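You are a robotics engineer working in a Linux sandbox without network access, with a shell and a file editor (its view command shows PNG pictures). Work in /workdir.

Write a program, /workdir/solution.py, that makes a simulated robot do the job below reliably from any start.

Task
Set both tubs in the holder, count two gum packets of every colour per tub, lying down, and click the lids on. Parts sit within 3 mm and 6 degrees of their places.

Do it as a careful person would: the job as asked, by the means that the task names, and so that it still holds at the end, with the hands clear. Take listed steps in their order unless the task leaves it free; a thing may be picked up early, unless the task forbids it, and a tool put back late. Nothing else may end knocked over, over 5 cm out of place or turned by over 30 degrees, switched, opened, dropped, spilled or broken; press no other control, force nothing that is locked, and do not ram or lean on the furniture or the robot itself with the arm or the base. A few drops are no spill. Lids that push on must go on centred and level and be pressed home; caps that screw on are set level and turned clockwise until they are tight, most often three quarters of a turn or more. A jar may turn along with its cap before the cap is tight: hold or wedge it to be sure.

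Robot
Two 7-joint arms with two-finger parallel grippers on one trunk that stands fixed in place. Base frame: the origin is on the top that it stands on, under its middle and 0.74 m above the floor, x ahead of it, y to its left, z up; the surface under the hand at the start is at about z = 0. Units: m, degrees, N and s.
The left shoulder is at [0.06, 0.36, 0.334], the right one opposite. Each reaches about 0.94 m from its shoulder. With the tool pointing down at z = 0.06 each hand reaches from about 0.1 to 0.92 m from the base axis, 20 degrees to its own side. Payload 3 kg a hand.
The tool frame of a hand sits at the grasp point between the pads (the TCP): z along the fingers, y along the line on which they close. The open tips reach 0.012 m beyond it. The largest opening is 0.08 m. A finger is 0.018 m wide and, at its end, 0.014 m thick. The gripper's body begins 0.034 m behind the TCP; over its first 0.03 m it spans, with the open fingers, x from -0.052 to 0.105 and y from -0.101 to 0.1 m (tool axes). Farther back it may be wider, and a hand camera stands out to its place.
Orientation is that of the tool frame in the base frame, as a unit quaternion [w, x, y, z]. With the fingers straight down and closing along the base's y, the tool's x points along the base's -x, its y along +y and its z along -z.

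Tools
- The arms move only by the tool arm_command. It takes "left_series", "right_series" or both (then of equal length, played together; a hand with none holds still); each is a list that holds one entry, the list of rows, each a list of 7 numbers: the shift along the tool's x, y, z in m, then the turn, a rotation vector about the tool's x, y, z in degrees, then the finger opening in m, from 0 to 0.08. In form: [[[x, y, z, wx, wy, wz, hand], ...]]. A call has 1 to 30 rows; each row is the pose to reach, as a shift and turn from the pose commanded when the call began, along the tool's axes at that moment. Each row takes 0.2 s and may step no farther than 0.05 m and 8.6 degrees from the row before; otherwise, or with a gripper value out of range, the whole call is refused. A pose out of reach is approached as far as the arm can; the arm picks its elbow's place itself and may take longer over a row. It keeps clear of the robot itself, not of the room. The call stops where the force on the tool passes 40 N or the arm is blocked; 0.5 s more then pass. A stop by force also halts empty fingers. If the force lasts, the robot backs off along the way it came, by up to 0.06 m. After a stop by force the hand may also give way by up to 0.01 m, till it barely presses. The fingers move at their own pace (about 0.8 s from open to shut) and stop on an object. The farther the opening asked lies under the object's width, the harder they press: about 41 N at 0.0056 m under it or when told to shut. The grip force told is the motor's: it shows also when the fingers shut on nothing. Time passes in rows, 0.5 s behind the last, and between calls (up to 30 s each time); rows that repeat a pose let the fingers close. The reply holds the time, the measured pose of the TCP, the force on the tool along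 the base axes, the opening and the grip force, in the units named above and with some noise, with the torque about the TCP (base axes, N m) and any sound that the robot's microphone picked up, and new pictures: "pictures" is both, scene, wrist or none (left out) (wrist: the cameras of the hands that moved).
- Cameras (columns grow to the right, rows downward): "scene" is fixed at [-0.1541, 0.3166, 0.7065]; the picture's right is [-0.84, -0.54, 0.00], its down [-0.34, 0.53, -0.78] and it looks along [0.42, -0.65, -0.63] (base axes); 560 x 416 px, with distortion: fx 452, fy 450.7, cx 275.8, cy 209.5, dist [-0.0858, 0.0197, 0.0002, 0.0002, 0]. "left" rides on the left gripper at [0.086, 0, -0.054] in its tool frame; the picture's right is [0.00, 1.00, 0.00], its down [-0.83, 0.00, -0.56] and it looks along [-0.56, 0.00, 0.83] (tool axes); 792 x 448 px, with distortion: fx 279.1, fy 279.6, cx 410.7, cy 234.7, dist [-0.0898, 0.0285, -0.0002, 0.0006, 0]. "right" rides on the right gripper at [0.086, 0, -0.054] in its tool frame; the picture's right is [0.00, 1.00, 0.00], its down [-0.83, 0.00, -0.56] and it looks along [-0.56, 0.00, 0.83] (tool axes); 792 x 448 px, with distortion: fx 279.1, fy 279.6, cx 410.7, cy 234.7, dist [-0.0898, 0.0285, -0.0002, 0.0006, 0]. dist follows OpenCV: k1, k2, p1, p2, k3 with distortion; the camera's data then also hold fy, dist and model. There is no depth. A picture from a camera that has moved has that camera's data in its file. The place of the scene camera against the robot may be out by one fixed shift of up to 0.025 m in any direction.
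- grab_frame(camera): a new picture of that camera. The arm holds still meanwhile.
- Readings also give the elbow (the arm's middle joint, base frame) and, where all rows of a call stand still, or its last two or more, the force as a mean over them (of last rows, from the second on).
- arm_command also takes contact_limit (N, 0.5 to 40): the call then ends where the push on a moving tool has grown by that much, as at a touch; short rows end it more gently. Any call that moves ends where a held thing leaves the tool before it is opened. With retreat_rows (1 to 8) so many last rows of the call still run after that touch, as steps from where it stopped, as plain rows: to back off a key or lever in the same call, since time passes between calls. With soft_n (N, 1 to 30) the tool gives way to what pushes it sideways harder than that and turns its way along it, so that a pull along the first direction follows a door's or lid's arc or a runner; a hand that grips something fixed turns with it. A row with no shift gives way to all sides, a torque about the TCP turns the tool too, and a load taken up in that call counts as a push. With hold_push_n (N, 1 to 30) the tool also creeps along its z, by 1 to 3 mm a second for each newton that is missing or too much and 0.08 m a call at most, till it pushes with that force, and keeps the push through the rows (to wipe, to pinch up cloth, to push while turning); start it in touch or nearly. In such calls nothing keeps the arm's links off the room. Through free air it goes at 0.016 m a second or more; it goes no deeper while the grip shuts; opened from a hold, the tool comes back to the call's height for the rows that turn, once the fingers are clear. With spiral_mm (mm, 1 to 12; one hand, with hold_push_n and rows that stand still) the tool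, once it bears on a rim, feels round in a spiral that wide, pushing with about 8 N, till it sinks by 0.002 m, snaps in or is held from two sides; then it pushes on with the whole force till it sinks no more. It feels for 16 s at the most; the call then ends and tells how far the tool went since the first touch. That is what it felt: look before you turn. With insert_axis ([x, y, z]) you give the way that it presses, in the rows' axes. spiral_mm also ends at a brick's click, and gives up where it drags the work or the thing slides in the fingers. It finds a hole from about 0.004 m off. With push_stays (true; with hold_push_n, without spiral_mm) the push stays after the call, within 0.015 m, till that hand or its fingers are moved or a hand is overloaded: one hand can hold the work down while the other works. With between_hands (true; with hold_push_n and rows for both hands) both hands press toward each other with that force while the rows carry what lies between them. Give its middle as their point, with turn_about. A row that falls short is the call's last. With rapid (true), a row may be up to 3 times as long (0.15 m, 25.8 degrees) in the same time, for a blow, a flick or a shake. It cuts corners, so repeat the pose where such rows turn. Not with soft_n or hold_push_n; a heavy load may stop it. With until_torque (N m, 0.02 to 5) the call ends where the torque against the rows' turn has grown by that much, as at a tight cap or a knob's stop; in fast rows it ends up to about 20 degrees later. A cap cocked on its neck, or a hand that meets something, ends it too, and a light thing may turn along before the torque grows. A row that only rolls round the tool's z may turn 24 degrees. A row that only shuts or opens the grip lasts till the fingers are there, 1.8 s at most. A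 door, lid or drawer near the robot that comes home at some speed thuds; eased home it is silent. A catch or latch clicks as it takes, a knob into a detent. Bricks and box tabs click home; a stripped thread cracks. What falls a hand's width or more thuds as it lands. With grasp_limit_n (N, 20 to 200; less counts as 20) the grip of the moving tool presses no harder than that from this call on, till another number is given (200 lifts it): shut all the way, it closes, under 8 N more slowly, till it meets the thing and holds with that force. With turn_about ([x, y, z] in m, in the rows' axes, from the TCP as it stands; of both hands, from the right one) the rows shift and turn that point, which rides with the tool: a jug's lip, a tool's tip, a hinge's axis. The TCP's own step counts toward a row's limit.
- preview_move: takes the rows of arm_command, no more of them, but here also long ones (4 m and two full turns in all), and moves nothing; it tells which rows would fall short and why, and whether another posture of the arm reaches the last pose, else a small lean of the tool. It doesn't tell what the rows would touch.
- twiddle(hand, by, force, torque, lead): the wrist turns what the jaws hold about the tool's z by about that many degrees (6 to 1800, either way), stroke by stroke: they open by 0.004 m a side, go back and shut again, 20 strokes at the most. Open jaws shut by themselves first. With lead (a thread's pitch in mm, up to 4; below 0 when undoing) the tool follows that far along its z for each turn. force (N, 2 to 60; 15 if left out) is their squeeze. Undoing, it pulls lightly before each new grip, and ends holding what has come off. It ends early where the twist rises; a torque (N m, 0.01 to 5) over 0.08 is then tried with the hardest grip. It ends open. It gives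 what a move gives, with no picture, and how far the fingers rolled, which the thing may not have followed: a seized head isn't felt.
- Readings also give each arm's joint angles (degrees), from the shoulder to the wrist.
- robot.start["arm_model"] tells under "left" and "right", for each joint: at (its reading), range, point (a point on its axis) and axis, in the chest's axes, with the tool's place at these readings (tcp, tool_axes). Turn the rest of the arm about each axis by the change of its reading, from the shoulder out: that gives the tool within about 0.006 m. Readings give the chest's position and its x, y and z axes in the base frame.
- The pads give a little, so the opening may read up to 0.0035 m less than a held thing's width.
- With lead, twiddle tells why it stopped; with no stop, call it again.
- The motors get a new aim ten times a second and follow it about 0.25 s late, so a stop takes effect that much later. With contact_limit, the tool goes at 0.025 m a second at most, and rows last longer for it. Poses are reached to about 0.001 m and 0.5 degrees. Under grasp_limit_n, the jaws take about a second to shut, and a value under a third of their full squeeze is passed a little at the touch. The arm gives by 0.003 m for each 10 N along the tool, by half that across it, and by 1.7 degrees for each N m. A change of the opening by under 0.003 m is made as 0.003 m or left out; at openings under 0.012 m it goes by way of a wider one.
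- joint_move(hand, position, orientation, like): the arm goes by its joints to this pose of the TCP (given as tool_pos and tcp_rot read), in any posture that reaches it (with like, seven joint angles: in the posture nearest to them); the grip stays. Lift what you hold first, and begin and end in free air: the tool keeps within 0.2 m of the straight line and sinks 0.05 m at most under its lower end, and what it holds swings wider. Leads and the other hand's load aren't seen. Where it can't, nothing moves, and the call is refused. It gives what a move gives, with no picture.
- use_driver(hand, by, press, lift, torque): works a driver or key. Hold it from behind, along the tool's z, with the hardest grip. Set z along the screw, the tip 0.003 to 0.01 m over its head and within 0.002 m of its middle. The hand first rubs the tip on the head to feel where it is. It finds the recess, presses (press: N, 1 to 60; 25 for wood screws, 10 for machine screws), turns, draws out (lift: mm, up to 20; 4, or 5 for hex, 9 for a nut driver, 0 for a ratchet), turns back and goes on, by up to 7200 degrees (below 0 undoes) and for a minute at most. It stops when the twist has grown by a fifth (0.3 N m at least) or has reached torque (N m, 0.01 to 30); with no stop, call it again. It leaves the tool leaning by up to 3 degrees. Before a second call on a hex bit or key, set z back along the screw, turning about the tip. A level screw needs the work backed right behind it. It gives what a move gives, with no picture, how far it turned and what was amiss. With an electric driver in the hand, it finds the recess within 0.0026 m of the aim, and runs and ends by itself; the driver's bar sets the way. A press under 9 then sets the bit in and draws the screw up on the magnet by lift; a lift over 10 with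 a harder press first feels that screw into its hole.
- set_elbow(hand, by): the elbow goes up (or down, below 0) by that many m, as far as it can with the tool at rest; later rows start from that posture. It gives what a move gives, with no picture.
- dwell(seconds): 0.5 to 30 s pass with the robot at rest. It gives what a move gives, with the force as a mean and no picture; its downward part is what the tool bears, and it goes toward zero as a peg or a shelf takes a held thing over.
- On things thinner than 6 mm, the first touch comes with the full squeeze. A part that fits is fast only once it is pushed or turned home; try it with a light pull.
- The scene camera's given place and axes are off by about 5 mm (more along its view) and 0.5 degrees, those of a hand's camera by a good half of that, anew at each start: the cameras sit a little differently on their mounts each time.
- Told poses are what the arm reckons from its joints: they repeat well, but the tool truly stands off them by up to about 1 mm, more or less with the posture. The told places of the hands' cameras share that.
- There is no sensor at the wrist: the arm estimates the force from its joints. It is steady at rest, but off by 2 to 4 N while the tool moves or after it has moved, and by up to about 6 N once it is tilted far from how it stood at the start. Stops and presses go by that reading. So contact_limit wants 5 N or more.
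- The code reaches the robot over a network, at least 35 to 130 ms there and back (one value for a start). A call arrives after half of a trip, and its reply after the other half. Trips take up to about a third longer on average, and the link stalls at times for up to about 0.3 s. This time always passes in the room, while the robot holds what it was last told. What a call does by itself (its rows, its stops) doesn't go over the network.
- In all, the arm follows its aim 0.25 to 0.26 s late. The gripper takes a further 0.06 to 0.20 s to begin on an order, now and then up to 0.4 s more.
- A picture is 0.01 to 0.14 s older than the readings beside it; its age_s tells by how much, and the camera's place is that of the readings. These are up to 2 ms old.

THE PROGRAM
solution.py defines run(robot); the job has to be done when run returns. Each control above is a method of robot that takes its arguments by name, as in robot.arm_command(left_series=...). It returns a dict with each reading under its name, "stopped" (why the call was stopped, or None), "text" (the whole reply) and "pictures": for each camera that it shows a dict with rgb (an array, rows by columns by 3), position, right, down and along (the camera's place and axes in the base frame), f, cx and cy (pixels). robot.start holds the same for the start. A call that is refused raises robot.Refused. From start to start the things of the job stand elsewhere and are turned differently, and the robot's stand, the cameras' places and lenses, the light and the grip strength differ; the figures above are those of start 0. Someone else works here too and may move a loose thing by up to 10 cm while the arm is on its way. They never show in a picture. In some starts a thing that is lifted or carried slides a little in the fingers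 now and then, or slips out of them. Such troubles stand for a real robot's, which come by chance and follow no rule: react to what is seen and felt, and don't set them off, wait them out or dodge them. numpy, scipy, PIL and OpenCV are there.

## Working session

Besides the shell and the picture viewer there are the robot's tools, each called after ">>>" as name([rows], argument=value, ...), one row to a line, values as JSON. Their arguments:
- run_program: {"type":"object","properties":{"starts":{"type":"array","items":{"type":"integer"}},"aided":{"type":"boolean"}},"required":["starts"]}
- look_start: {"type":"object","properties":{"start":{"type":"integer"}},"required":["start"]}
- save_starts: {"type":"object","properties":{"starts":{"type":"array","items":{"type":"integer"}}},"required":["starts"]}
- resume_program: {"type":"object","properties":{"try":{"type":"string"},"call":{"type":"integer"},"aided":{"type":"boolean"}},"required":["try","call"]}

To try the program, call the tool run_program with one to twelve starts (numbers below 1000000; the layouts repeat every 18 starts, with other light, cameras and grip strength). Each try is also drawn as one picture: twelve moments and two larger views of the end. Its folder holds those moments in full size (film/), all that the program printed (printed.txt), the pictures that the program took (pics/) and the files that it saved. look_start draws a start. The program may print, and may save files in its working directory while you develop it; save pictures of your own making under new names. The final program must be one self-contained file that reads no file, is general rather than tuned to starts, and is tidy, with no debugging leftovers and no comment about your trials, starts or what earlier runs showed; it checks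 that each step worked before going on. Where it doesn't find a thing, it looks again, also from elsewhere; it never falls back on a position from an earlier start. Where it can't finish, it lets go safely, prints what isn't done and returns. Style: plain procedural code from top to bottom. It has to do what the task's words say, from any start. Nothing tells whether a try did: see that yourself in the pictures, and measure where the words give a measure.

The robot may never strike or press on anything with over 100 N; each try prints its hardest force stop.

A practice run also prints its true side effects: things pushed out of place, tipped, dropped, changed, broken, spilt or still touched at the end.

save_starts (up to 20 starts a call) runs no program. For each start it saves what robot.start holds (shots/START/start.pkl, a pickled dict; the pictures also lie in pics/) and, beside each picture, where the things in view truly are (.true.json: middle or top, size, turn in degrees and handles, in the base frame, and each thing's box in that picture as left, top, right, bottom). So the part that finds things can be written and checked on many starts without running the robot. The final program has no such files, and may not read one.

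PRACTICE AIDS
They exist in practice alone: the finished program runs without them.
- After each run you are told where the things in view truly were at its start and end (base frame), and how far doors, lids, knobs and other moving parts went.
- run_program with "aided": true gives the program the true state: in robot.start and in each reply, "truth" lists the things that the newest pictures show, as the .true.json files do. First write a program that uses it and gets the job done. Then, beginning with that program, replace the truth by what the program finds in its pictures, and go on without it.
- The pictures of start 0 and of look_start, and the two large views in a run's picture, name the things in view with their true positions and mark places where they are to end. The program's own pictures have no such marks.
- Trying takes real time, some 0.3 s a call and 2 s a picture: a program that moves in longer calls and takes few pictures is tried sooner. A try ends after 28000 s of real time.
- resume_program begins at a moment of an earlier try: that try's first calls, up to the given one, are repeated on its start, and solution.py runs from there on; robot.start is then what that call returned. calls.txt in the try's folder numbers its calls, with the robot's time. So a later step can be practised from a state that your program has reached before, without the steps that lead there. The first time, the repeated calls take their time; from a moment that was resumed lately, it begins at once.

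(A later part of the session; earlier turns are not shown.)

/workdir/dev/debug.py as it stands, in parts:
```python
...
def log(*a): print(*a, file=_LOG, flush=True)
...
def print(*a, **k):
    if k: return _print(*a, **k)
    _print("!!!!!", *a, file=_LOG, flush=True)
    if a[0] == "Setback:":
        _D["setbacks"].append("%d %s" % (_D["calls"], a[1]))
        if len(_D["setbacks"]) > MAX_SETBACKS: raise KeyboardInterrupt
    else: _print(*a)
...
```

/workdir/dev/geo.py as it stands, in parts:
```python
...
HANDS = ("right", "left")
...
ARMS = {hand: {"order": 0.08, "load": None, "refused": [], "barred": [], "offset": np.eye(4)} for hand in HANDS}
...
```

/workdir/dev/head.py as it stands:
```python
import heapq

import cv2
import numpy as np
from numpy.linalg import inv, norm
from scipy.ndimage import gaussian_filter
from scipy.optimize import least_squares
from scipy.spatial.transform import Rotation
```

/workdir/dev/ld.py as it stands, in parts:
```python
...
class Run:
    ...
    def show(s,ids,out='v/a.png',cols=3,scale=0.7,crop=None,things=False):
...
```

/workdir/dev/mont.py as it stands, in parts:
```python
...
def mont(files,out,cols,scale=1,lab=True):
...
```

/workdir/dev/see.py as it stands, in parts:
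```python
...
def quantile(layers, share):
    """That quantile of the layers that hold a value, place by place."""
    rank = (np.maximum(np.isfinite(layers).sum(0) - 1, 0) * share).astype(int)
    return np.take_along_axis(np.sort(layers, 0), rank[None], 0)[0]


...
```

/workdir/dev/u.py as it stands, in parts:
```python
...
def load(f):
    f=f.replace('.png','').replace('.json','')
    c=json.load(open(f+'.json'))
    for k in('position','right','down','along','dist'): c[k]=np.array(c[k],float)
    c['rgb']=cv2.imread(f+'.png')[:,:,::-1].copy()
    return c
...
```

```bash
cd /workdir; export OMP_NUM_THREADS=1; python3 - <<'E'
import re,glob,numpy as np
S={}
for f in glob.glob('/workdir/runs/02[2-4]*/log.txt'):
    z=None
    for l in open(f):
        m=re.match(r'\d+ t\d+ snap<come_down \S+ [lr] \[(.*?)\]',l)
        if m: z=float(m[1].split(',')[2])
        elif l[0].isdigit(): z=None
        m=re.match(r'\s+refit (\w+) (\w+) \[([\d.]+)',l)
        if m and z: S.setdefault((m[1] if m[1] in('lid','tub','rack') else 'packet',z<0.1,m[2]),[]).append(float(m[3]))
for k in sorted(S): print(k,len(S[k]),np.quantile(S[k],[0,.02,.1,.5,1]).round(2))
exec(open('/workdir/dev/ld.py').read())
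ims=[]
for n,ids in (('024_start217',[494,496]),('024_start221',[504,506])):
    for h in HANDS: ARMS[h].pop('camera',None)
    r=Run(n); r.show(ids,things=True,cols=2,scale=0.8); ims.append(cv2.imread('v/a.png'))
mont(ims,'v/a.png',1)
E
grep "in tub" runs/024_start223/log.txt | tail -16 | cut -c1-230; grep -n "===== close_tub" runs/024_start223/log.txt; tail -62 runs/024_start223/log.txt | grep -E "press|put_lid|feel|lid hold|lids" | cut -c1-220 | sed 's/ arm_c//; s/op [0-9.]* \[[^]]*\]//'
```

```text
('lid', False, 'True') 113 [0.62 0.71 0.79 0.91 1.  ]
('lid', True, 'False') 2 [0.13 0.13 0.14 0.17 0.21]
('lid', True, 'True') 105 [0.45 0.47 0.52 0.7  1.  ]
('packet', False, 'True') 356 [0.38 0.5  0.66 0.88 1.  ]
('packet', True, 'True') 356 [0.31 0.43 0.53 0.71 1.  ]
('rack', False, 'False') 2 [0.34 0.34 0.35 0.38 0.43]
('rack', False, 'True') 391 [0.45 0.5  0.58 0.67 0.92]
('rack', True, 'True') 37 [0.4  0.43 0.51 0.61 0.93]
('tub', False, 'False') 4 [0.08 0.08 0.09 0.15 0.24]
('tub', False, 'True') 128 [0.03 0.11 0.48 0.65 0.98]
('tub', True, 'False') 3 [0.04 0.04 0.05 0.07 0.08]
('tub', True, 'True') 107 [0.39 0.43 0.49 0.64 0.88]
     in tub [(-25, 0, 15, 0, 90), (-17, 0, 15, 0, 90), (-5, 0, 15, 0, 90), (5, 0, 15, 0, 90), (13, 1, 15, 0, 90), (21, 1, 15, 0, 90), (29, 1, 15, 0, 90)]
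     in tub [(-8, 0, 8, 0, 180)]
     in tub [(-25, 0, 15, 0, 90), (-17, 0, 15, 0, 90), (-5, 0, 15, 0, 90), (5, 0, 15, 0, 90), (13, 1, 15, 0, 90), (21, 1, 15, 0, 90), (29, 1, 15, 0, 90)]
     in tub [(-8, 0, 8, 0, 180), (9, 0, 15, -1, 90)]
     in tub [(-25, 0, 15, 0, 90), (-17, 0, 15, 0, 90), (-5, 0, 15, 0, 90), (5, 0, 15, 0, 90), (13, 1, 15, 0, 90), (21, 1, 15, 0, 90), (29, 1, 15, 0, 90)]
     in tub [(-8, 0, 8, 0, 180), (8, 2, 15, -1, 90), (17, 0, 15, 0, 90)]
     in tub [(-25, 0, 15, 0, 90), (-17, 0, 15, 0, 90), (-5, 0, 15, 0, 90), (5, 0, 15, 0, 90), (13, 1, 15, 0, 90), (21, 1, 15, 0, 90), (29, 1, 15, 0, 90)]
     in tub [(-9, 0, 8, 0, 180), (-6, 0, 23, 0, 90), (15, 2, 15, 0, 90), (23, 0, 15, 0, 90)]
     in tub [(-25, 0, 15, 0, 90), (-17, 0, 15, 0, 90), (-5, 0, 15, 0, 90), (5, 0, 15, 0, 90), (13, 1, 15, 0, 90), (21, 1, 15, 0, 90), (29, 1, 15, 0, 90)]
     in tub [(-10, 1, 23, 0, 90), (-9, 0, 8, 0, 180), (16, 2, 15, 0, 90), (24, 0, 15, 0, 90)]
     in tub [(-25, 0, 15, 0, 90), (-17, 0, 15, 0, 90), (-5, 0, 15, 0, 90), (5, 0, 15, 0, 90), (13, 1, 15, 0, 90), (21, 1, 15, 0, 90), (29, 1, 15, 0, 90)]
     in tub [(-16, 2, 23, 0, 90), (-10, 0, 8, 0, 180), (7, 0, 21, 0, 67), (16, 2, 15, 0, 88), (24, 0, 15, 0, 88)]
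     in tub [(-25, 0, 15, 0, 90), (-17, 0, 15, 0, 90), (-5, 0, 15, 0, 90), (5, 0, 15, 0, 90), (13, 1, 15, 0, 90), (21, 1, 15, 0, 90), (29, 1, 15, 0, 90)]
     in tub [(-23, 3, 23, 0, 90), (-18, 0, 8, -1, 180), (-3, 0, 23, -2, 90), (6, 0, 8, 0, 0), (21, 2, 15, 0, 90), (29, 0, 15, 0, 90)]
     in tub [(-25, 0, 15, 0, 90), (-17, 0, 15, 0, 90), (-5, 0, 15, 0, 90), (5, 0, 15, 0, 90), (13, 1, 15, 0, 90), (21, 1, 15, 0, 90), (29, 1, 15, 0, 90)]
     in tub [(-31, 2, 23, 0, 106), (-22, 0, 8, 0, 180), (-12, 0, 20, 0, 117), (3, 0, 23, -1, 90), (6, 0, 8, -1, 0), (21, 2, 15, 0, 90), (29, 0, 15, 0, 90)]
659:===== close_tub
697:===== close_tub
     lid hold [-0.2665 -0.      0.     -0.      0.7193  0.    ] [0.99, 0.99, 0.99, 0.99, 0.99, 0.58, 0.99, 0.99, 0.99, 0.99, 0.99, 0.58, 0.99, 0.99, 0.56, 0.99, 0.99, 0.99] 
490 t840 put_lid<close_tub l [0.32, -0.3781, 0.1047] F [0.7, 0.1, -0.1]    
491 t843 put_lid<close_tub l [0.3198, -0.3791, 0.0885] F [2.2, 1.0, 4.7]    
492 t844 press_home<put_lid l [0.3199, -0.379, 0.0884] F [1.7, 0.5, 6.2]    
493 t846 press_home<put_lid l [0.3201, -0.379, 0.0882] F [1.7, 1.4, 9.0]    
494 t847 press_home<put_lid l [0.3199, -0.3788, 0.0874] F [-0.8, 3.5, 9.6]    {'heard': 'snap'}
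495 t849 let_go<put_lid l [0.32, -0.3787, 0.0873] F [0.5, -2.6, -3.5]    
496 t850 put_lid<close_tub l [0.3199, -0.3772, 0.1259] F [-0.5, 0.3, -0.5]    
497 t852 press_lid<close_tub l [0.3196, -0.378, 0.114] F [0.5, -0.6, -0.7]    
498 t855 press_lid<close_tub l [0.3197, -0.378, 0.0955] F [0.4, 0.6, 1.5]   STOP stopped in row 12 (left hand): the force on the tool changed by as much as was asked; the comman
499 t856 press_home<press_lid l [0.3197, -0.378, 0.0954] F [0.2, 0.8, 3.2]    
500 t857 press_home<press_lid l [0.3198, -0.3782, 0.0953] F [-0.5, 3.3, 6.7]    
501 t858 press_home<press_lid l [0.3199, -0.3785, 0.0953] F [-1.0, 4.1, 8.7]    
502 t860 press_home<press_lid l [0.32, -0.3783, 0.0952] F [-2.3, 4.7, 11.2]    
503 t861 press_home<press_lid l [0.3198, -0.3789, 0.0953] F [-2.5, 7.3, 13.4]    
504 t862 press_home<press_lid l [0.3199, -0.3788, 0.0951] F [-3.6, 7.7, 16.5]    
505 t863 press_home<press_lid l [0.3199, -0.3788, 0.0951] F [-4.1, 8.6, 18.3]    
     lids [('tub', [0.321, -0.378, 0.041], 90.0, 0)]
     lid hold [ 0.6538  0.      0.      0.     -0.5414  0.    ] [1.0, 1.0, 1.0, 1.0, 1.0, 1.0, 1.0, 0.49, 1.0, 1.0, 1.0, 1.0, 1.0, 1.0, 0.42, 0.42, 0.89, 0.44] 
521 t897 put_lid<close_tub r [0.3204, -0.4808, 0.1044] F [-1.9, -1.1, 1.9]    
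522 t899 put_lid<close_tub r [0.321, -0.4815, 0.0889] F [-1.9, 1.0, 1.4]   STOP stopped in row 11 (right hand): the force on the tool changed by as much as was asked; the com
523 t901 press_home<put_lid r [0.3213, -0.4819, 0.0884] F [-2.9, 1.3, 4.9]    
524 t902 press_home<put_lid r [0.3215, -0.4817, 0.0882] F [-3.7, 1.5, 8.4]    
525 t903 press_home<put_lid r [0.3214, -0.4816, 0.0873] F [-2.7, 2.0, 10.1]    {'heard': 'snap'}
526 t906 let_go<put_lid r [0.3214, -0.482, 0.0885] F [-0.1, 1.2, 0.8]    {'heard': 'pop'}
527 t907 put_lid<close_tub r [0.3202, -0.4805, 0.1261] F [-2.0, 0.0, 0.5]    
528 t908 press_lid<close_tub r [0.3205, -0.4805, 0.1132] F [-2.0, 0.6, 1.3]    
529 t911 press_lid<close_tub r [0.3213, -0.4813, 0.0979] F [-1.0, 0.4, 1.9]   STOP stopped in row 10 (right hand): the force on the tool changed by as much as was asked; the com
     lids [('tub', [0.321, -0.482, 0.041], -90.0, 0)]
```

View /workdir/v/a.png

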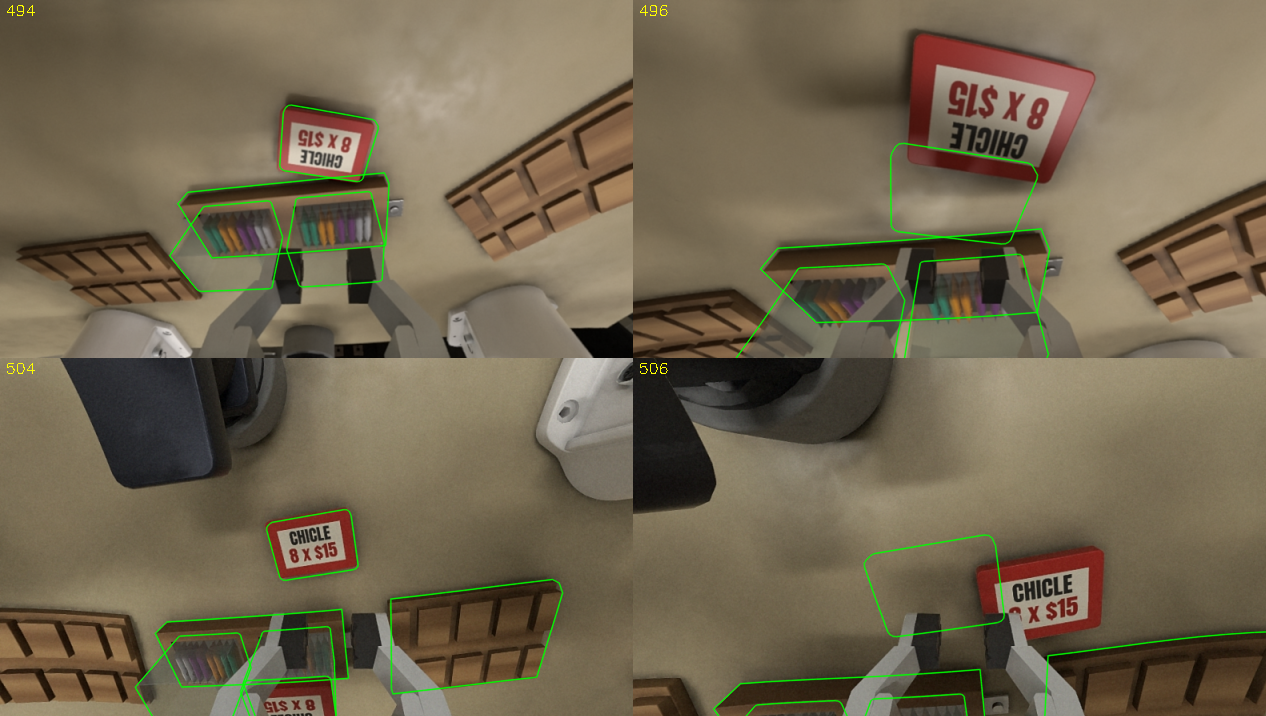

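```bash
cd /workdir; grep -h "^529 \|^526 " runs/024_start223/log.txt | cut -c1-420; grep -oh "^[0-9]* t[0-9]* [a-z_<]* .*'heard': '[^']*'" runs/0{14,16,18,19,2}*/log.txt | sed -E "s/^[0-9]* t[0-9]* ([a-z_<]*) .*'heard': /\1 /" | sort | uniq -c | sort -rn | head -30; python3 - <<'E'
import re,glob,numpy as np
Z=[]
for f in sorted(glob.glob('/workdir/runs/02[34]*/log.txt')):
    L=open(f).read().split('===== close_tub')[1:]
    for b in L:
        p=re.findall(r'(press_home<press_lid|press_lid<close_tub) \S+ [lr] \[(.*?)\] F \[(.*?)\]',b)
        if p: Z.append((float(p[-1][1].split(',')[2]),float(p[-1][2].split(',')[2])))
print(sorted(Z))
E
python3 - <<'E'
exec(open('/workdir/dev/ld.py').read())
R=Run('024_start223')
for i in (525,526): print(R.rec[i][1],R.rec[i][2]['text'][:900])
E
```

```text
526 t906 let_go<put_lid arm_c r [0.3214, -0.482, 0.0885] F [-0.1, 1.2, 0.8] op 0.08 [-46, -6, 24, 171, 34, 21, 35]   {'heard': 'pop'}
529 t911 press_lid<close_tub arm_c r [0.3213, -0.4813, 0.0979] F [-1.0, 0.4, 1.9] op 0.0 [-45, -9, 23, 171, 33, 25, 36]  STOP stopped in row 10 (right hand): the force on the tool changed by as much as was asked; the commanded pose now  {'heard': 'snap'}
     46 press_home<put_lid 'snap'
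     31 feel_round<close_tub 'snap'
     22 press_home<close_tub 'snap'
     18 feel_round<put_lid 'snap'
     10 bring_over<seat_tub 'thud'
     10 bring_over<put_lid 'thud'
     10 bring_over<add_packet 'thud'
      8 close_tub<keep_trying 'snap'
      5 press_lid<close_tub 'snap'
      3 hop<travel 'thud'
      2 put_lid<close_tub 'snap'
      1 press_home<press_lid 'snap'
      1 let_go<put_lid 'pop'
[(0.0942, 19.5), (0.0943, 19.1), (0.0945, 18.2), (0.0946, 19.2), (0.0947, 18.8), (0.0947, 20.9), (0.0948, 19.1), (0.0948, 22.6), (0.0949, 18.2), (0.0949, 21.4), (0.0949, 22.3), (0.0949, 23.6), (0.095, 18.3), (0.095, 20.0), (0.095, 20.4), (0.0951, 18.3), (0.0951, 18.9), (0.0951, 19.6), (0.0951, 20.4), (0.0951, 22.9), (0.0952, 18.6), (0.0952, 18.9), (0.0952, 20.5), (0.0952, 21.0), (0.0953, 18.6), (0.0953, 20.3), (0.0953, 22.4), (0.0954, 19.2), (0.0955, 19.9), (0.0956, 21.3), (0.0957, 17.6), (0.0958, 18.6), (0.096, 18.3), (0.096, 18.3), (0.0961, 24.4), (0.0962, 20.1), (0.0962, 20.4), (0.0962, 24.7), (0.0963, 18.2), (0.0964, 18.1), (0.0964, 21.1), (0.0964, 22.6), (0.0965, 18.3), (0.0979, 1.9)]
{'right_series': [[[-0.0002723779723906583, -2.304782798945304e-06, 0.0014750609913263546, -8.773953039659019e-18, 1.203892003882503e-15, -2.6920078958464812e-18, 0], [-0.0002723779723906583, -2.304782798945304e-06, 0.0014750609913263546, -8.773953039659019e-18, 1.203892003882503e-15, -2.6920078958464812e-18, 0], [-0.0002723779723906583, -2.304782798945304e-06, 0.0014750609913263546, -8.773953039659019e-18, 1.203892003882503e-15, -2.6920078958464812e-18, 0]]]} t: 903.1
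left_tool_pos: [-0.0215, 0.8785, 0.2411]
left_tcp_rot: [-0.04, 0.72, -0.692, 0.023]
left_ft_force: [1.6, -2.1, -1.3]
left_mean force: [1.62, -2.2, -1.25]
left_wrist_torque: [0.18, 0.16, 0.39]
left_opening: 0.08
left_gripper_force: 0.1
left_joint angles: [-144.8, 3.6, 44.8, 130.0, 3.7, 46.9, -10.4]
left_elbow: [0.0302, 0.4531, 0.646]
right_tool_pos: [0.3214, -0.4816, 0.0873]
right_tcp_rot: [-0.061, 0.704, 0.705, 0.063]
right_ft_force: [-2.7, 2.0, 10.1]
right_mean force: [-2.65, 2.14, 10.09]
right_wrist_torque: [-0.44, -0.22, -0.07]
right_opening: 0.0573
right_gripper_force: 27.2
right_joint angles: [-45.8, -5.5, 23.7, 171.0, 33.9, 21.1, 35.1]
right_elbow: [0.1151, -0.3689, 0.6561]
right joints allow a turn about the tool's z of: [80.0, -240.0]
chest position: [0.0, -0.0001, 0.3342]
chest axes: [[1.0, 0.0, 0.0001], [0.0, 1.0, -0.0002], [-0.0001, 0.0002, 1.0]]
heard: snap
{'right_series': [[[-1.1102230246251565e-16, 0.0, 0.0, -8.773953039659019e-18, 1.203892003882503e-15, -2.6920078958464812e-18, 0.08], [-1.1102230246251565e-16, 0.0, 0.0, -8.773953039659019e-18, 1.203892003882503e-15, -2.6920078958464812e-18, 0.08]]]} t: 905.6
left_tool_pos: [-0.0215, 0.8785, 0.2413]
left_tcp_rot: [-0.04, 0.72, -0.692, 0.023]
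left_ft_force: [1.6, -2.0, -1.3]
left_mean force: [1.55, -2.03, -1.39]
left_wrist_torque: [0.19, 0.16, 0.36]
left_opening: 0.08
left_gripper_force: 0.0
left_joint angles: [-144.8, 3.6, 44.8, 130.0, 3.7, 46.9, -10.4]
left_elbow: [0.0302, 0.4531, 0.646]
right_tool_pos: [0.3214, -0.482, 0.0885]
right_tcp_rot: [-0.061, 0.704, 0.705, 0.063]
right_ft_force: [-0.1, 1.2, 0.8]
right_mean force: [-0.06, 1.16, 1.0]
right_wrist_torque: [-0.22, 0.09, -0.05]
right_opening: 0.08
right_gripper_force: 0.1
right_joint angles: [-45.9, -5.9, 23.7, 171.1, 33.7, 21.4, 35.3]
right_elbow: [0.114, -0.368, 0.6561]
right joints allow a turn about the tool's z of: [80.0, -250.0]
chest position: [0.0, -0.0001, 0.3342]
chest axes: [[1.0, 0.0, 0.0], [0.0, 1.0, 0.0], [0.0, 0.0, 1.0]]
heard: pop
```

View /workdir/runs/024_start223/film.png

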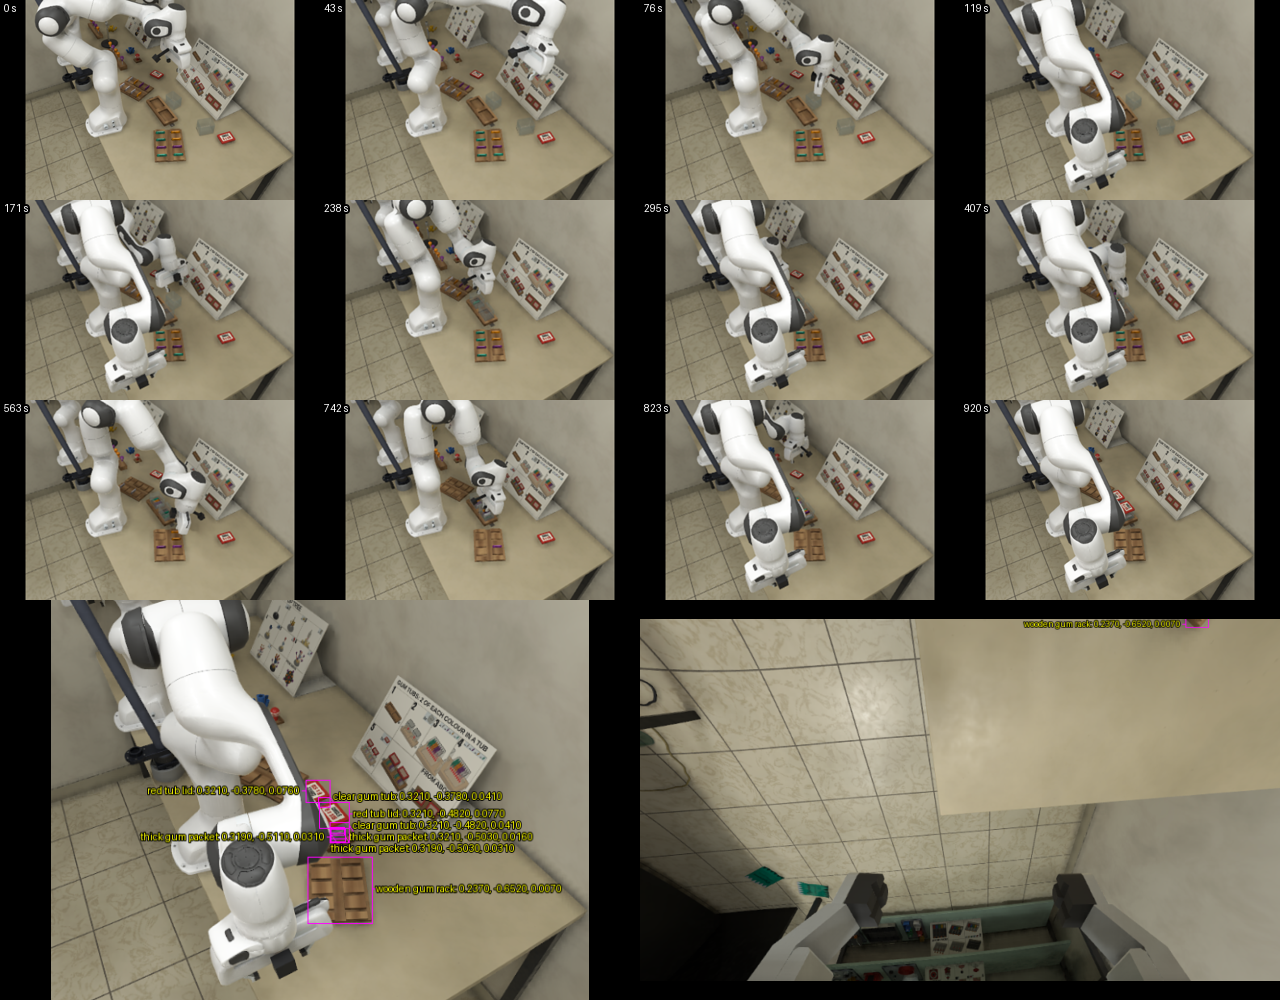

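```bash
cd /workdir; ls runs/024_start223/film start0/pics; python3 -c "
import json
d=json.load(open('shots/1/pics/000_scene.true.json')); print({k:(v if k!='things' else len(v)) for k,v in d.items()})"; cat dev/t38.py; python3 dev/t38.py 024 | grep -v "t90"; python3 dev/t38.py 023 | grep -v t90
```

```text
runs/024_start223/film:
00_0s.png
01_43s.png
02_76s.png
03_119s.png
04_171s.png
05_238s.png
06_295s.png
07_407s.png
08_563s.png
09_742s.png
10_823s.png
11_920s.png

start0/pics:
000_left.json
000_left.png
000_right.json
000_right.png
000_scene.json
000_scene.png
{'time_s': 0.0, 'things': 16}
exec(open('/workdir/dev/ld.py').read())
def T_of(r,h):
    w,*v=r[h+'_tcp_rot']; T=moved(*r[h+'_tool_pos']); T[:3,:3]=Rotation.from_quat([*v,w]).as_matrix(); return T
for d in sorted(sum((glob.glob('/workdir/runs/%s*'%p) for p in sys.argv[1:]),[])):
    try: R=Run(d.split('/')[-1])
    except Exception as e: continue
    for i,m in R.meta.items():
        if m['who'][1]=='add_packet' and not m['load']:
            tubs=[t for t in m['things'] if t['kind']=='tub' and t['pose'] is not None and apart(t['pose'],m['tool'])<0.03]
            if not tubs or len(tubs[0]['packets'])!=1: continue
            tr=R.rec[i][2].get('truth') or []; I=inv(tubs[0]['pose'])
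            P=[(apply(I,t['centre'])*1000,t['tilt']) for t in tr if 'packet' in t['name']]; P=[p for p in P if abs(p[0][0])<40 and abs(p[0][1])<30]
            if not P: continue
            h=m['hand']; T=I@T_of(R.rec[i-2][2],h); tip=apply(T,(0,0,0.016))*1000
            print(d[-12:],i,h[0],'rel x%.1f z%.1f lean %.1f pitch %.1f'%(tip[0],T[2,3]*1000+8,np.degrees(np.arcsin(T[0,2])),np.degrees(np.arcsin(T[1,2]))),'ydir %+d'%round(T[0,1]),'-> x%.1f t%s'%(P[0][0][0],P[0][1]), 'TOPPLED' if P[0][1]<60 else '')
024_start223 279 r rel x2.8 z47.7 lean 1.2 pitch 13.9 ydir +1 -> x-7.9 t180 
023_start203 104 l rel x5.1 z49.4 lean 1.7 pitch -0.2 ydir -1 -> x25.8 t0 TOPPLED
023_start210 104 l rel x3.3 z49.2 lean 1.8 pitch 0.0 ydir -1 -> x15.1 t0 TOPPLED
023_start210 357 l rel x3.7 z49.4 lean 1.9 pitch 0.4 ydir -1 -> x16.1 t0 TOPPLED
023_start215 286 l rel x4.3 z49.3 lean 1.8 pitch -0.2 ydir -1 -> x19.5 t0 TOPPLED
```

```bash
cd /workdir; f(){ dev/lg $1 $2 $3 190 | sed -E 's/ op ([0-9.]+) \[[^]]*\]/ op \1/'; echo; }; f 024_start223 269 279; f 024_start225 119 131; f 024_start222 471 485
```

```text
269 t511 rise<take r [0.2107, -0.6163, 0.1404] F [-1.2, 1.2, -0.6] op 0.0072   
270 t512 hop<travel joint r [0.3211, -0.4805, 0.1248] F [0.3, 1.4, -0.2] op 0.0072 like-off 0  
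271 t514 feel_down<pass_rim r [0.3204, -0.4788, 0.1143] F [-2.9, -0.4, -0.9] op 0.0072   
272 t516 feel_down<pass_rim r [0.3208, -0.4783, 0.0918] F [-1.0, -0.9, 0.0] op 0.0072   
273 t517 join_row<add_packet r [0.3208, -0.4784, 0.0701] F [-1.0, 0.7, 0.7] op 0.0072   
274 t518 feel_down<join_row r [0.3208, -0.4784, 0.0702] F [-0.9, 0.7, 0.8] op 0.0072   
275 t520 feel_down<join_row r [0.3209, -0.4788, 0.0501] F [0.7, 0.8, 0.5] op 0.0072   
276 t521 join_row<add_packet r [0.3209, -0.4787, 0.0475] F [0.8, -1.0, -0.3] op 0.0072   
277 t523 let_go<add_packet r [0.321, -0.4787, 0.0477] F [0.7, -1.3, -0.2] op 0.0122   
278 t525 add_packet<keep_trying r [0.3203, -0.4808, 0.1248] F [-0.7, 0.7, -2.2] op 0.0122   
279 t526 snap<add_packet r [0.3206, -0.4808, 0.1247] F [-0.7, 0.7, -2.1] op 0.0282   
     in tub [(-25, 0, 15, 0, 90), (-17, 0, 15, 0, 90), (-5, 0, 15, 0, 90), (5, 0, 15, 0, 90), (13, 1, 15, 0, 90), (21, 1, 15, 0, 90), (29, 1, 15, 0, 90)]
     in tub [(-8, 0, 8, 0, 180)]
===== add_packet
== come_down ('green', '(0.2309 -0.5763 0.0085 y153.8)', ('right', (0.028, 180, 14, -11, 0.0, 0.0), 0), (9.3), 'None')

119 t255 rise<take l [0.2901, -0.3653, 0.1398] F [-0.9, 1.9, -3.3] op 0.0071   
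120 t261 hop<travel joint l [0.3196, -0.0784, 0.125] F [-0.1, -1.3, -1.4] op 0.0071 like-off 0  
121 t262 snap<join_row l [0.3195, -0.0784, 0.1248] F [0.0, -1.3, -1.3] op 0.0071   
     hold err[0.5 0.6 0.8 mm -0.4 deg tilt 93]
     entry -5.5 -> -8.0
122 t263 feel_down<pass_rim l [0.3196, -0.0839, 0.1116] F [0.8, -0.9, -0.2] op 0.0071   
123 t264 feel_down<pass_rim l [0.3197, -0.0847, 0.089] F [0.3, -1.3, 0.8] op 0.0071   
124 t266 join_row<add_packet l [0.3196, -0.0849, 0.0673] F [0.8, 0.7, 1.8] op 0.0071   
125 t267 feel_down<join_row l [0.3204, -0.084, 0.067] F [0.6, 0.5, 1.5] op 0.0071   
126 t269 feel_down<join_row l [0.3195, -0.0847, 0.0469] F [-0.8, 0.4, 1.0] op 0.0071   
127 t270 join_row<add_packet l [0.3204, -0.0714, 0.0474] F [-0.8, -1.0, -2.3] op 0.0071   
128 t272 join_row<add_packet l [0.3196, -0.0738, 0.0493] F [-0.8, -0.6, -3.1] op 0.0071   
129 t273 let_go<add_packet l [0.3196, -0.0738, 0.0492] F [-1.0, -0.7, -2.9] op 0.0121   
130 t274 add_packet<keep_trying l [0.3195, -0.0781, 0.1247] F [0.1, 0.4, -0.8] op 0.0121   
131 t276 snap<add_packet l [0.3196, -0.0782, 0.1247] F [0.0, 0.7, -0.5] op 0.0281   
     in tub [(-5, 1, 8, 0, 0), (16, 2, 15, 0, 90)]
     in tub []
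===== add_packet
== come_down ('orange', '(0.3684 -0.3658 0.0085 y0.3)', ('left', (0.028, 0, 0, 0, 0.0, 0.0), 0), (1.6), 'None')

471 t873 feel_down<join_row l [0.3195, -0.2731, 0.0658] F [-1.7, -1.2, 0.8] op 0.0069   
472 t874 feel_down<join_row l [0.3198, -0.2728, 0.0585] F [-1.3, -0.4, 2.1] op 0.0069  STOP r4 touch 
473 t875 feel_down<join_row l [0.3199, -0.2729, 0.0654] F [-0.9, -0.5, -2.1] op 0.0069   
474 t876 feel_down<join_row l [0.3206, -0.2777, 0.0654] F [-0.5, -0.2, -0.6] op 0.0069   
475 t877 feel_down<join_row l [0.3207, -0.2781, 0.0603] F [-0.7, -2.5, 1.4] op 0.0069  STOP r4 touch 
476 t878 feel_down<join_row l [0.3197, -0.277, 0.0654] F [-1.6, -1.0, -1.4] op 0.0069   
477 t879 feel_down<join_row l [0.3195, -0.2782, 0.0657] F [-2.2, -0.2, -1.9] op 0.0069   
478 t880 feel_down<join_row l [0.3199, -0.279, 0.0602] F [-1.4, 0.3, 2.9] op 0.0069  STOP r4 touch 
479 t881 feel_down<join_row l [0.3194, -0.2785, 0.0652] F [-1.8, -1.3, -0.2] op 0.0069   
480 t882 feel_down<join_row l [0.3204, -0.281, 0.0658] F [-1.3, -0.9, -1.1] op 0.0069   
481 t884 feel_down<join_row l [0.3206, -0.281, 0.0601] F [-1.2, -1.0, 0.8] op 0.0069  STOP r4 touch 
482 t884 feel_down<join_row l [0.3198, -0.2813, 0.0655] F [-0.9, -1.6, -0.4] op 0.0069   
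483 t885 let_go<add_packet l [0.3199, -0.2813, 0.0655] F [-0.3, -1.6, -0.1] op 0.0119   
484 t887 add_packet<keep_trying l [0.3202, -0.278, 0.1246] F [-1.2, -2.7, -1.2] op 0.0119   
485 t888 snap<add_packet l [0.3204, -0.2781, 0.1247] F [-1.1, -2.9, -1.2] op 0.0281   
     in tub [(-24, 1, 15, 0, 90), (-16, 1, 15, 0, 90), (-8, 1, 15, 0, 90), (5, -1, 15, 1, 90), (14, 0, 15, 1, 90), (22, 0, 15, 1, 90), (30, 0, 15, 1, 90)]
     in tub [(-23, 0, 15, 1, 90), (-7, 0, 15, 1, 90), (-3, 2, 35, 0, 90), (15, 0, 15, 0, 90), (23, 0, 15, 0, 90), (31, 0, 15, 0, 90)]
===== add_packet
== come_down ('purple', '(0.2746 -0.6272 0.0085 y37.7)', ('right', (0.028, 0, 14, 0, 0.0, 0.0), 0), (8.2), 'None')
```

```bash
cd /workdir && ls dev | head -100 && wc -l dev/head.py dev/geo.py dev/kin1.py dev/see.py dev/plan.py dev/job.py dev/debug.py && cat dev/build.sh && cat dev/ed.py
```

```text
bench.py
build.sh
debug.py
drop.py
drop2.py
ed.py
exp1.py
exp2.py
exp3.py
exp4.py
exp5.py
exp6.py
exp7.py
exp_base.py
geo.py
head.py
job.py
kin.py
kin1.py
lay.py
ld.py
lg
mkcache.py
mkcache2.py
mkq.py
mont.py
plan.py
probe1.py
rows.py
rows2.py
sb.py
see.py
see0.py
t1.py
t10.py
t11.py
t12.py
t13.py
t14.py
t15.py
t16.py
t17.py
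t18.py
t19.py
t2.py
t20.py
t21.py
t22.py
t23.py
t24.py
t25.py
t26.py
t27.py
t28.py
t29.py
t3.py
t30.py
t31.py
t32.py
t33.py
t34.py
t35.py
t36.py
t37.py
t38.py
t39.py
t4.py
t40.py
t41.py
t42.py
t43.py
t44.py
t45.py
t46.py
t47.py
t48.py
t49.py
t5.py
t50.py
t51.py
t52.py
t53.py
t54.py
t55.py
t56.py
t57.py
t6.py
t7.py
t8.py
t9.py
t_col.py
t_col2.py
t_dims.py
t_dims2.py
t_dims3.py
t_kin.py
t_pad.py
t_pad2.py
tubtrace.py
u.py
    8 dev/head.py
  190 dev/geo.py
   50 dev/kin1.py
  364 dev/see.py
  479 dev/plan.py
  713 dev/job.py
   94 dev/debug.py
 1898 total
#!/bin/bash
cd /workdir; cat dev/head.py dev/geo.py dev/kin1.py dev/see.py dev/plan.py dev/job.py > solution.py
[ "$1" = final ] || cat dev/debug.py >> solution.py
python3 -c "import ast;ast.parse(open('solution.py').read())" && wc solution.py
def sub(f,a,b):
    s=open(f).read(); assert s.count(a)==1,(f,a,s.count(a)); open(f,'w').write(s.replace(a,b))
def cut(f,a,b,new):
    s=open(f).read(); i=s.index(a); j=s.index(b,i) if b else len(s); open(f,'w').write(s[:i]+new+s[j:])
P='dev/plan.py'; J='dev/job.py'; G='dev/geo.py'; S='dev/see.py'; D='dev/debug.py'
```

```bash
cd /workdir && grep -n "^def \|^[A-Z_]* = " dev/job.py dev/plan.py | cut -c1-150
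```

```text
dev/job.py:9:def note(reply):
dev/job.py:19:def width_fits(hand, width):
dev/job.py:23:def check_load(hand):
dev/job.py:31:def glide(hand, *stops, opening=None, step=0.03, rest=0, **options):
dev/job.py:55:def go(hand, *stops, **options):
dev/job.py:60:def hop(hand, joints):
dev/job.py:81:def travel(hand, joints):
dev/job.py:98:def rise(hand, height=HOVER):
dev/job.py:107:def lower(hand, tool, limit=7):
dev/job.py:117:def feel_down(hand, above, below, shifts):
dev/job.py:128:def feel_round(hand, force, width):
dev/job.py:133:def clicked():
dev/job.py:137:def let_go(hand, opening):
dev/job.py:144:def snap(hand, opening=None):
dev/job.py:151:def look(hand, opening=None):
dev/job.py:155:def survey(x, pitch):
dev/job.py:169:def around(pose, reach=0.15):
dev/job.py:174:def is_other(thing, pose):
dev/job.py:180:def masked(views, things):
dev/job.py:185:def large_things(*ignored):
dev/job.py:189:def refit(thing, views, freedom=ON_TABLE, near=False):
dev/job.py:206:def views_from(looks):
dev/job.py:215:def close_views(spot, count=3):
dev/job.py:220:def confirm(thing):
dev/job.py:224:def tune(hand, holder):
dev/job.py:235:def read_rack(rack, least=1):
dev/job.py:250:def wall_at(x):
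dev/job.py:254:def lay_out(views):
dev/job.py:266:def find_everything():
dev/job.py:290:def colour_of(packet):
dev/job.py:294:def places_to_look(thing):
dev/job.py:301:def make_out(thing, spot):
dev/job.py:316:def find_again(thing):
dev/job.py:339:def lose(thing):
dev/job.py:345:def sight(thing, views, near):
dev/job.py:360:def come_down(way):
dev/job.py:374:def shut(hand, thing, grip):
dev/job.py:381:def touch_down(hand, tool, lift):
dev/job.py:389:def take(way):
dev/job.py:403:def bring_over(hand, goal):
dev/job.py:420:def set_down(hand, pose, opening):
dev/job.py:432:def shift(way):
dev/job.py:455:def unload():
dev/job.py:466:def fetch(kinds, goals):
dev/job.py:485:def keep_trying(step, *details):
dev/job.py:503:def seat_tub():
dev/job.py:527:def missing(tub):
dev/job.py:536:def pass_rim(hand, above, below, shifts):
dev/job.py:543:def join_row(hand, tub, tool):
dev/job.py:566:def lay_on_top(hand, tub, tool):
dev/job.py:573:def add_packet(tub):
dev/job.py:589:def measure_hold(hand):
dev/job.py:598:def press_home(hand):
dev/job.py:607:def press_lid(hand, seat):
dev/job.py:615:def put_lid(goals):
dev/job.py:637:def reach_resting_lid(goals):
dev/job.py:648:def close_tub():
dev/job.py:662:def tidy_rack(rack):
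dev/job.py:675:def do_job():
dev/job.py:694:def come_clear(hand):
dev/job.py:704:def run(robot):
dev/plan.py:5:def things_of(*kinds):
dev/plan.py:9:def all_but(*ignored):
dev/plan.py:13:def box_of(thing):
dev/plan.py:20:def lies_flat(thing):
dev/plan.py:27:def settle(thing):
dev/plan.py:35:def obstacles(*ignored):
dev/plan.py:39:def box_gaps(middles, radii, boxes):
dev/plan.py:52:def ball_gaps(middles, radii, others, other_radii):
dev/plan.py:56:def surface(kind):
dev/plan.py:62:def tool_room(tools, opening, boxes, load=None):
dev/plan.py:77:def arm_balls(hand, joints):
dev/plan.py:82:def arm_room(hand, joints, boxes, other_joints=PARKED):
dev/plan.py:93:def squeeze(room):
dev/plan.py:98:def strain(hand, joints):
dev/plan.py:110:def next_posture(hand, tool, joints, boxes):
dev/plan.py:121:def best_posture(hand, tools, boxes):
dev/plan.py:140:def stopovers(hand, start, goal):
dev/plan.py:154:def plan_route(hand, goal):
dev/plan.py:209:def grip(penalty, opening, width, z, turn, pitch=0, roll=0, x=0.0, y=0.0, sink=0.0):
dev/plan.py:216:def plain_grips(kind):
dev/plan.py:229:def turning_grips(kind):
dev/plan.py:243:def slides(thing):
dev/plan.py:247:def awkward_grips(thing):
dev/plan.py:277:def approaches(tool):
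dev/plan.py:285:def filled_in(stops):
dev/plan.py:289:def steep(tool):
dev/plan.py:293:def hand_change(hand):
dev/plan.py:297:def plan_pick(thing, grips, limit, onward):
dev/plan.py:317:def on_table(pose, opening):
dev/plan.py:322:def plan_put(hand, thing, hold, goal):
dev/plan.py:335:def plan_delivery(things, goals, limit):
dev/plan.py:346:def place(thing, pose):
dev/plan.py:354:def table_room(thing, poses):
dev/plan.py:366:def slide_places(thing):
dev/plan.py:375:def free_places(thing, near):
dev/plan.py:381:def resting_poses(thing, lies, near):
dev/plan.py:389:def resting_place(hand, thing, hold, opening, poses):
dev/plan.py:394:def plan_turning(thing, lies):
dev/plan.py:408:def plan_righting(thing):
dev/plan.py:424:def plan_shift(thing, pose):
dev/plan.py:442:def plan_easing(thing, goals):
dev/plan.py:463:def plan_looks(spot, hands=HANDS):
```

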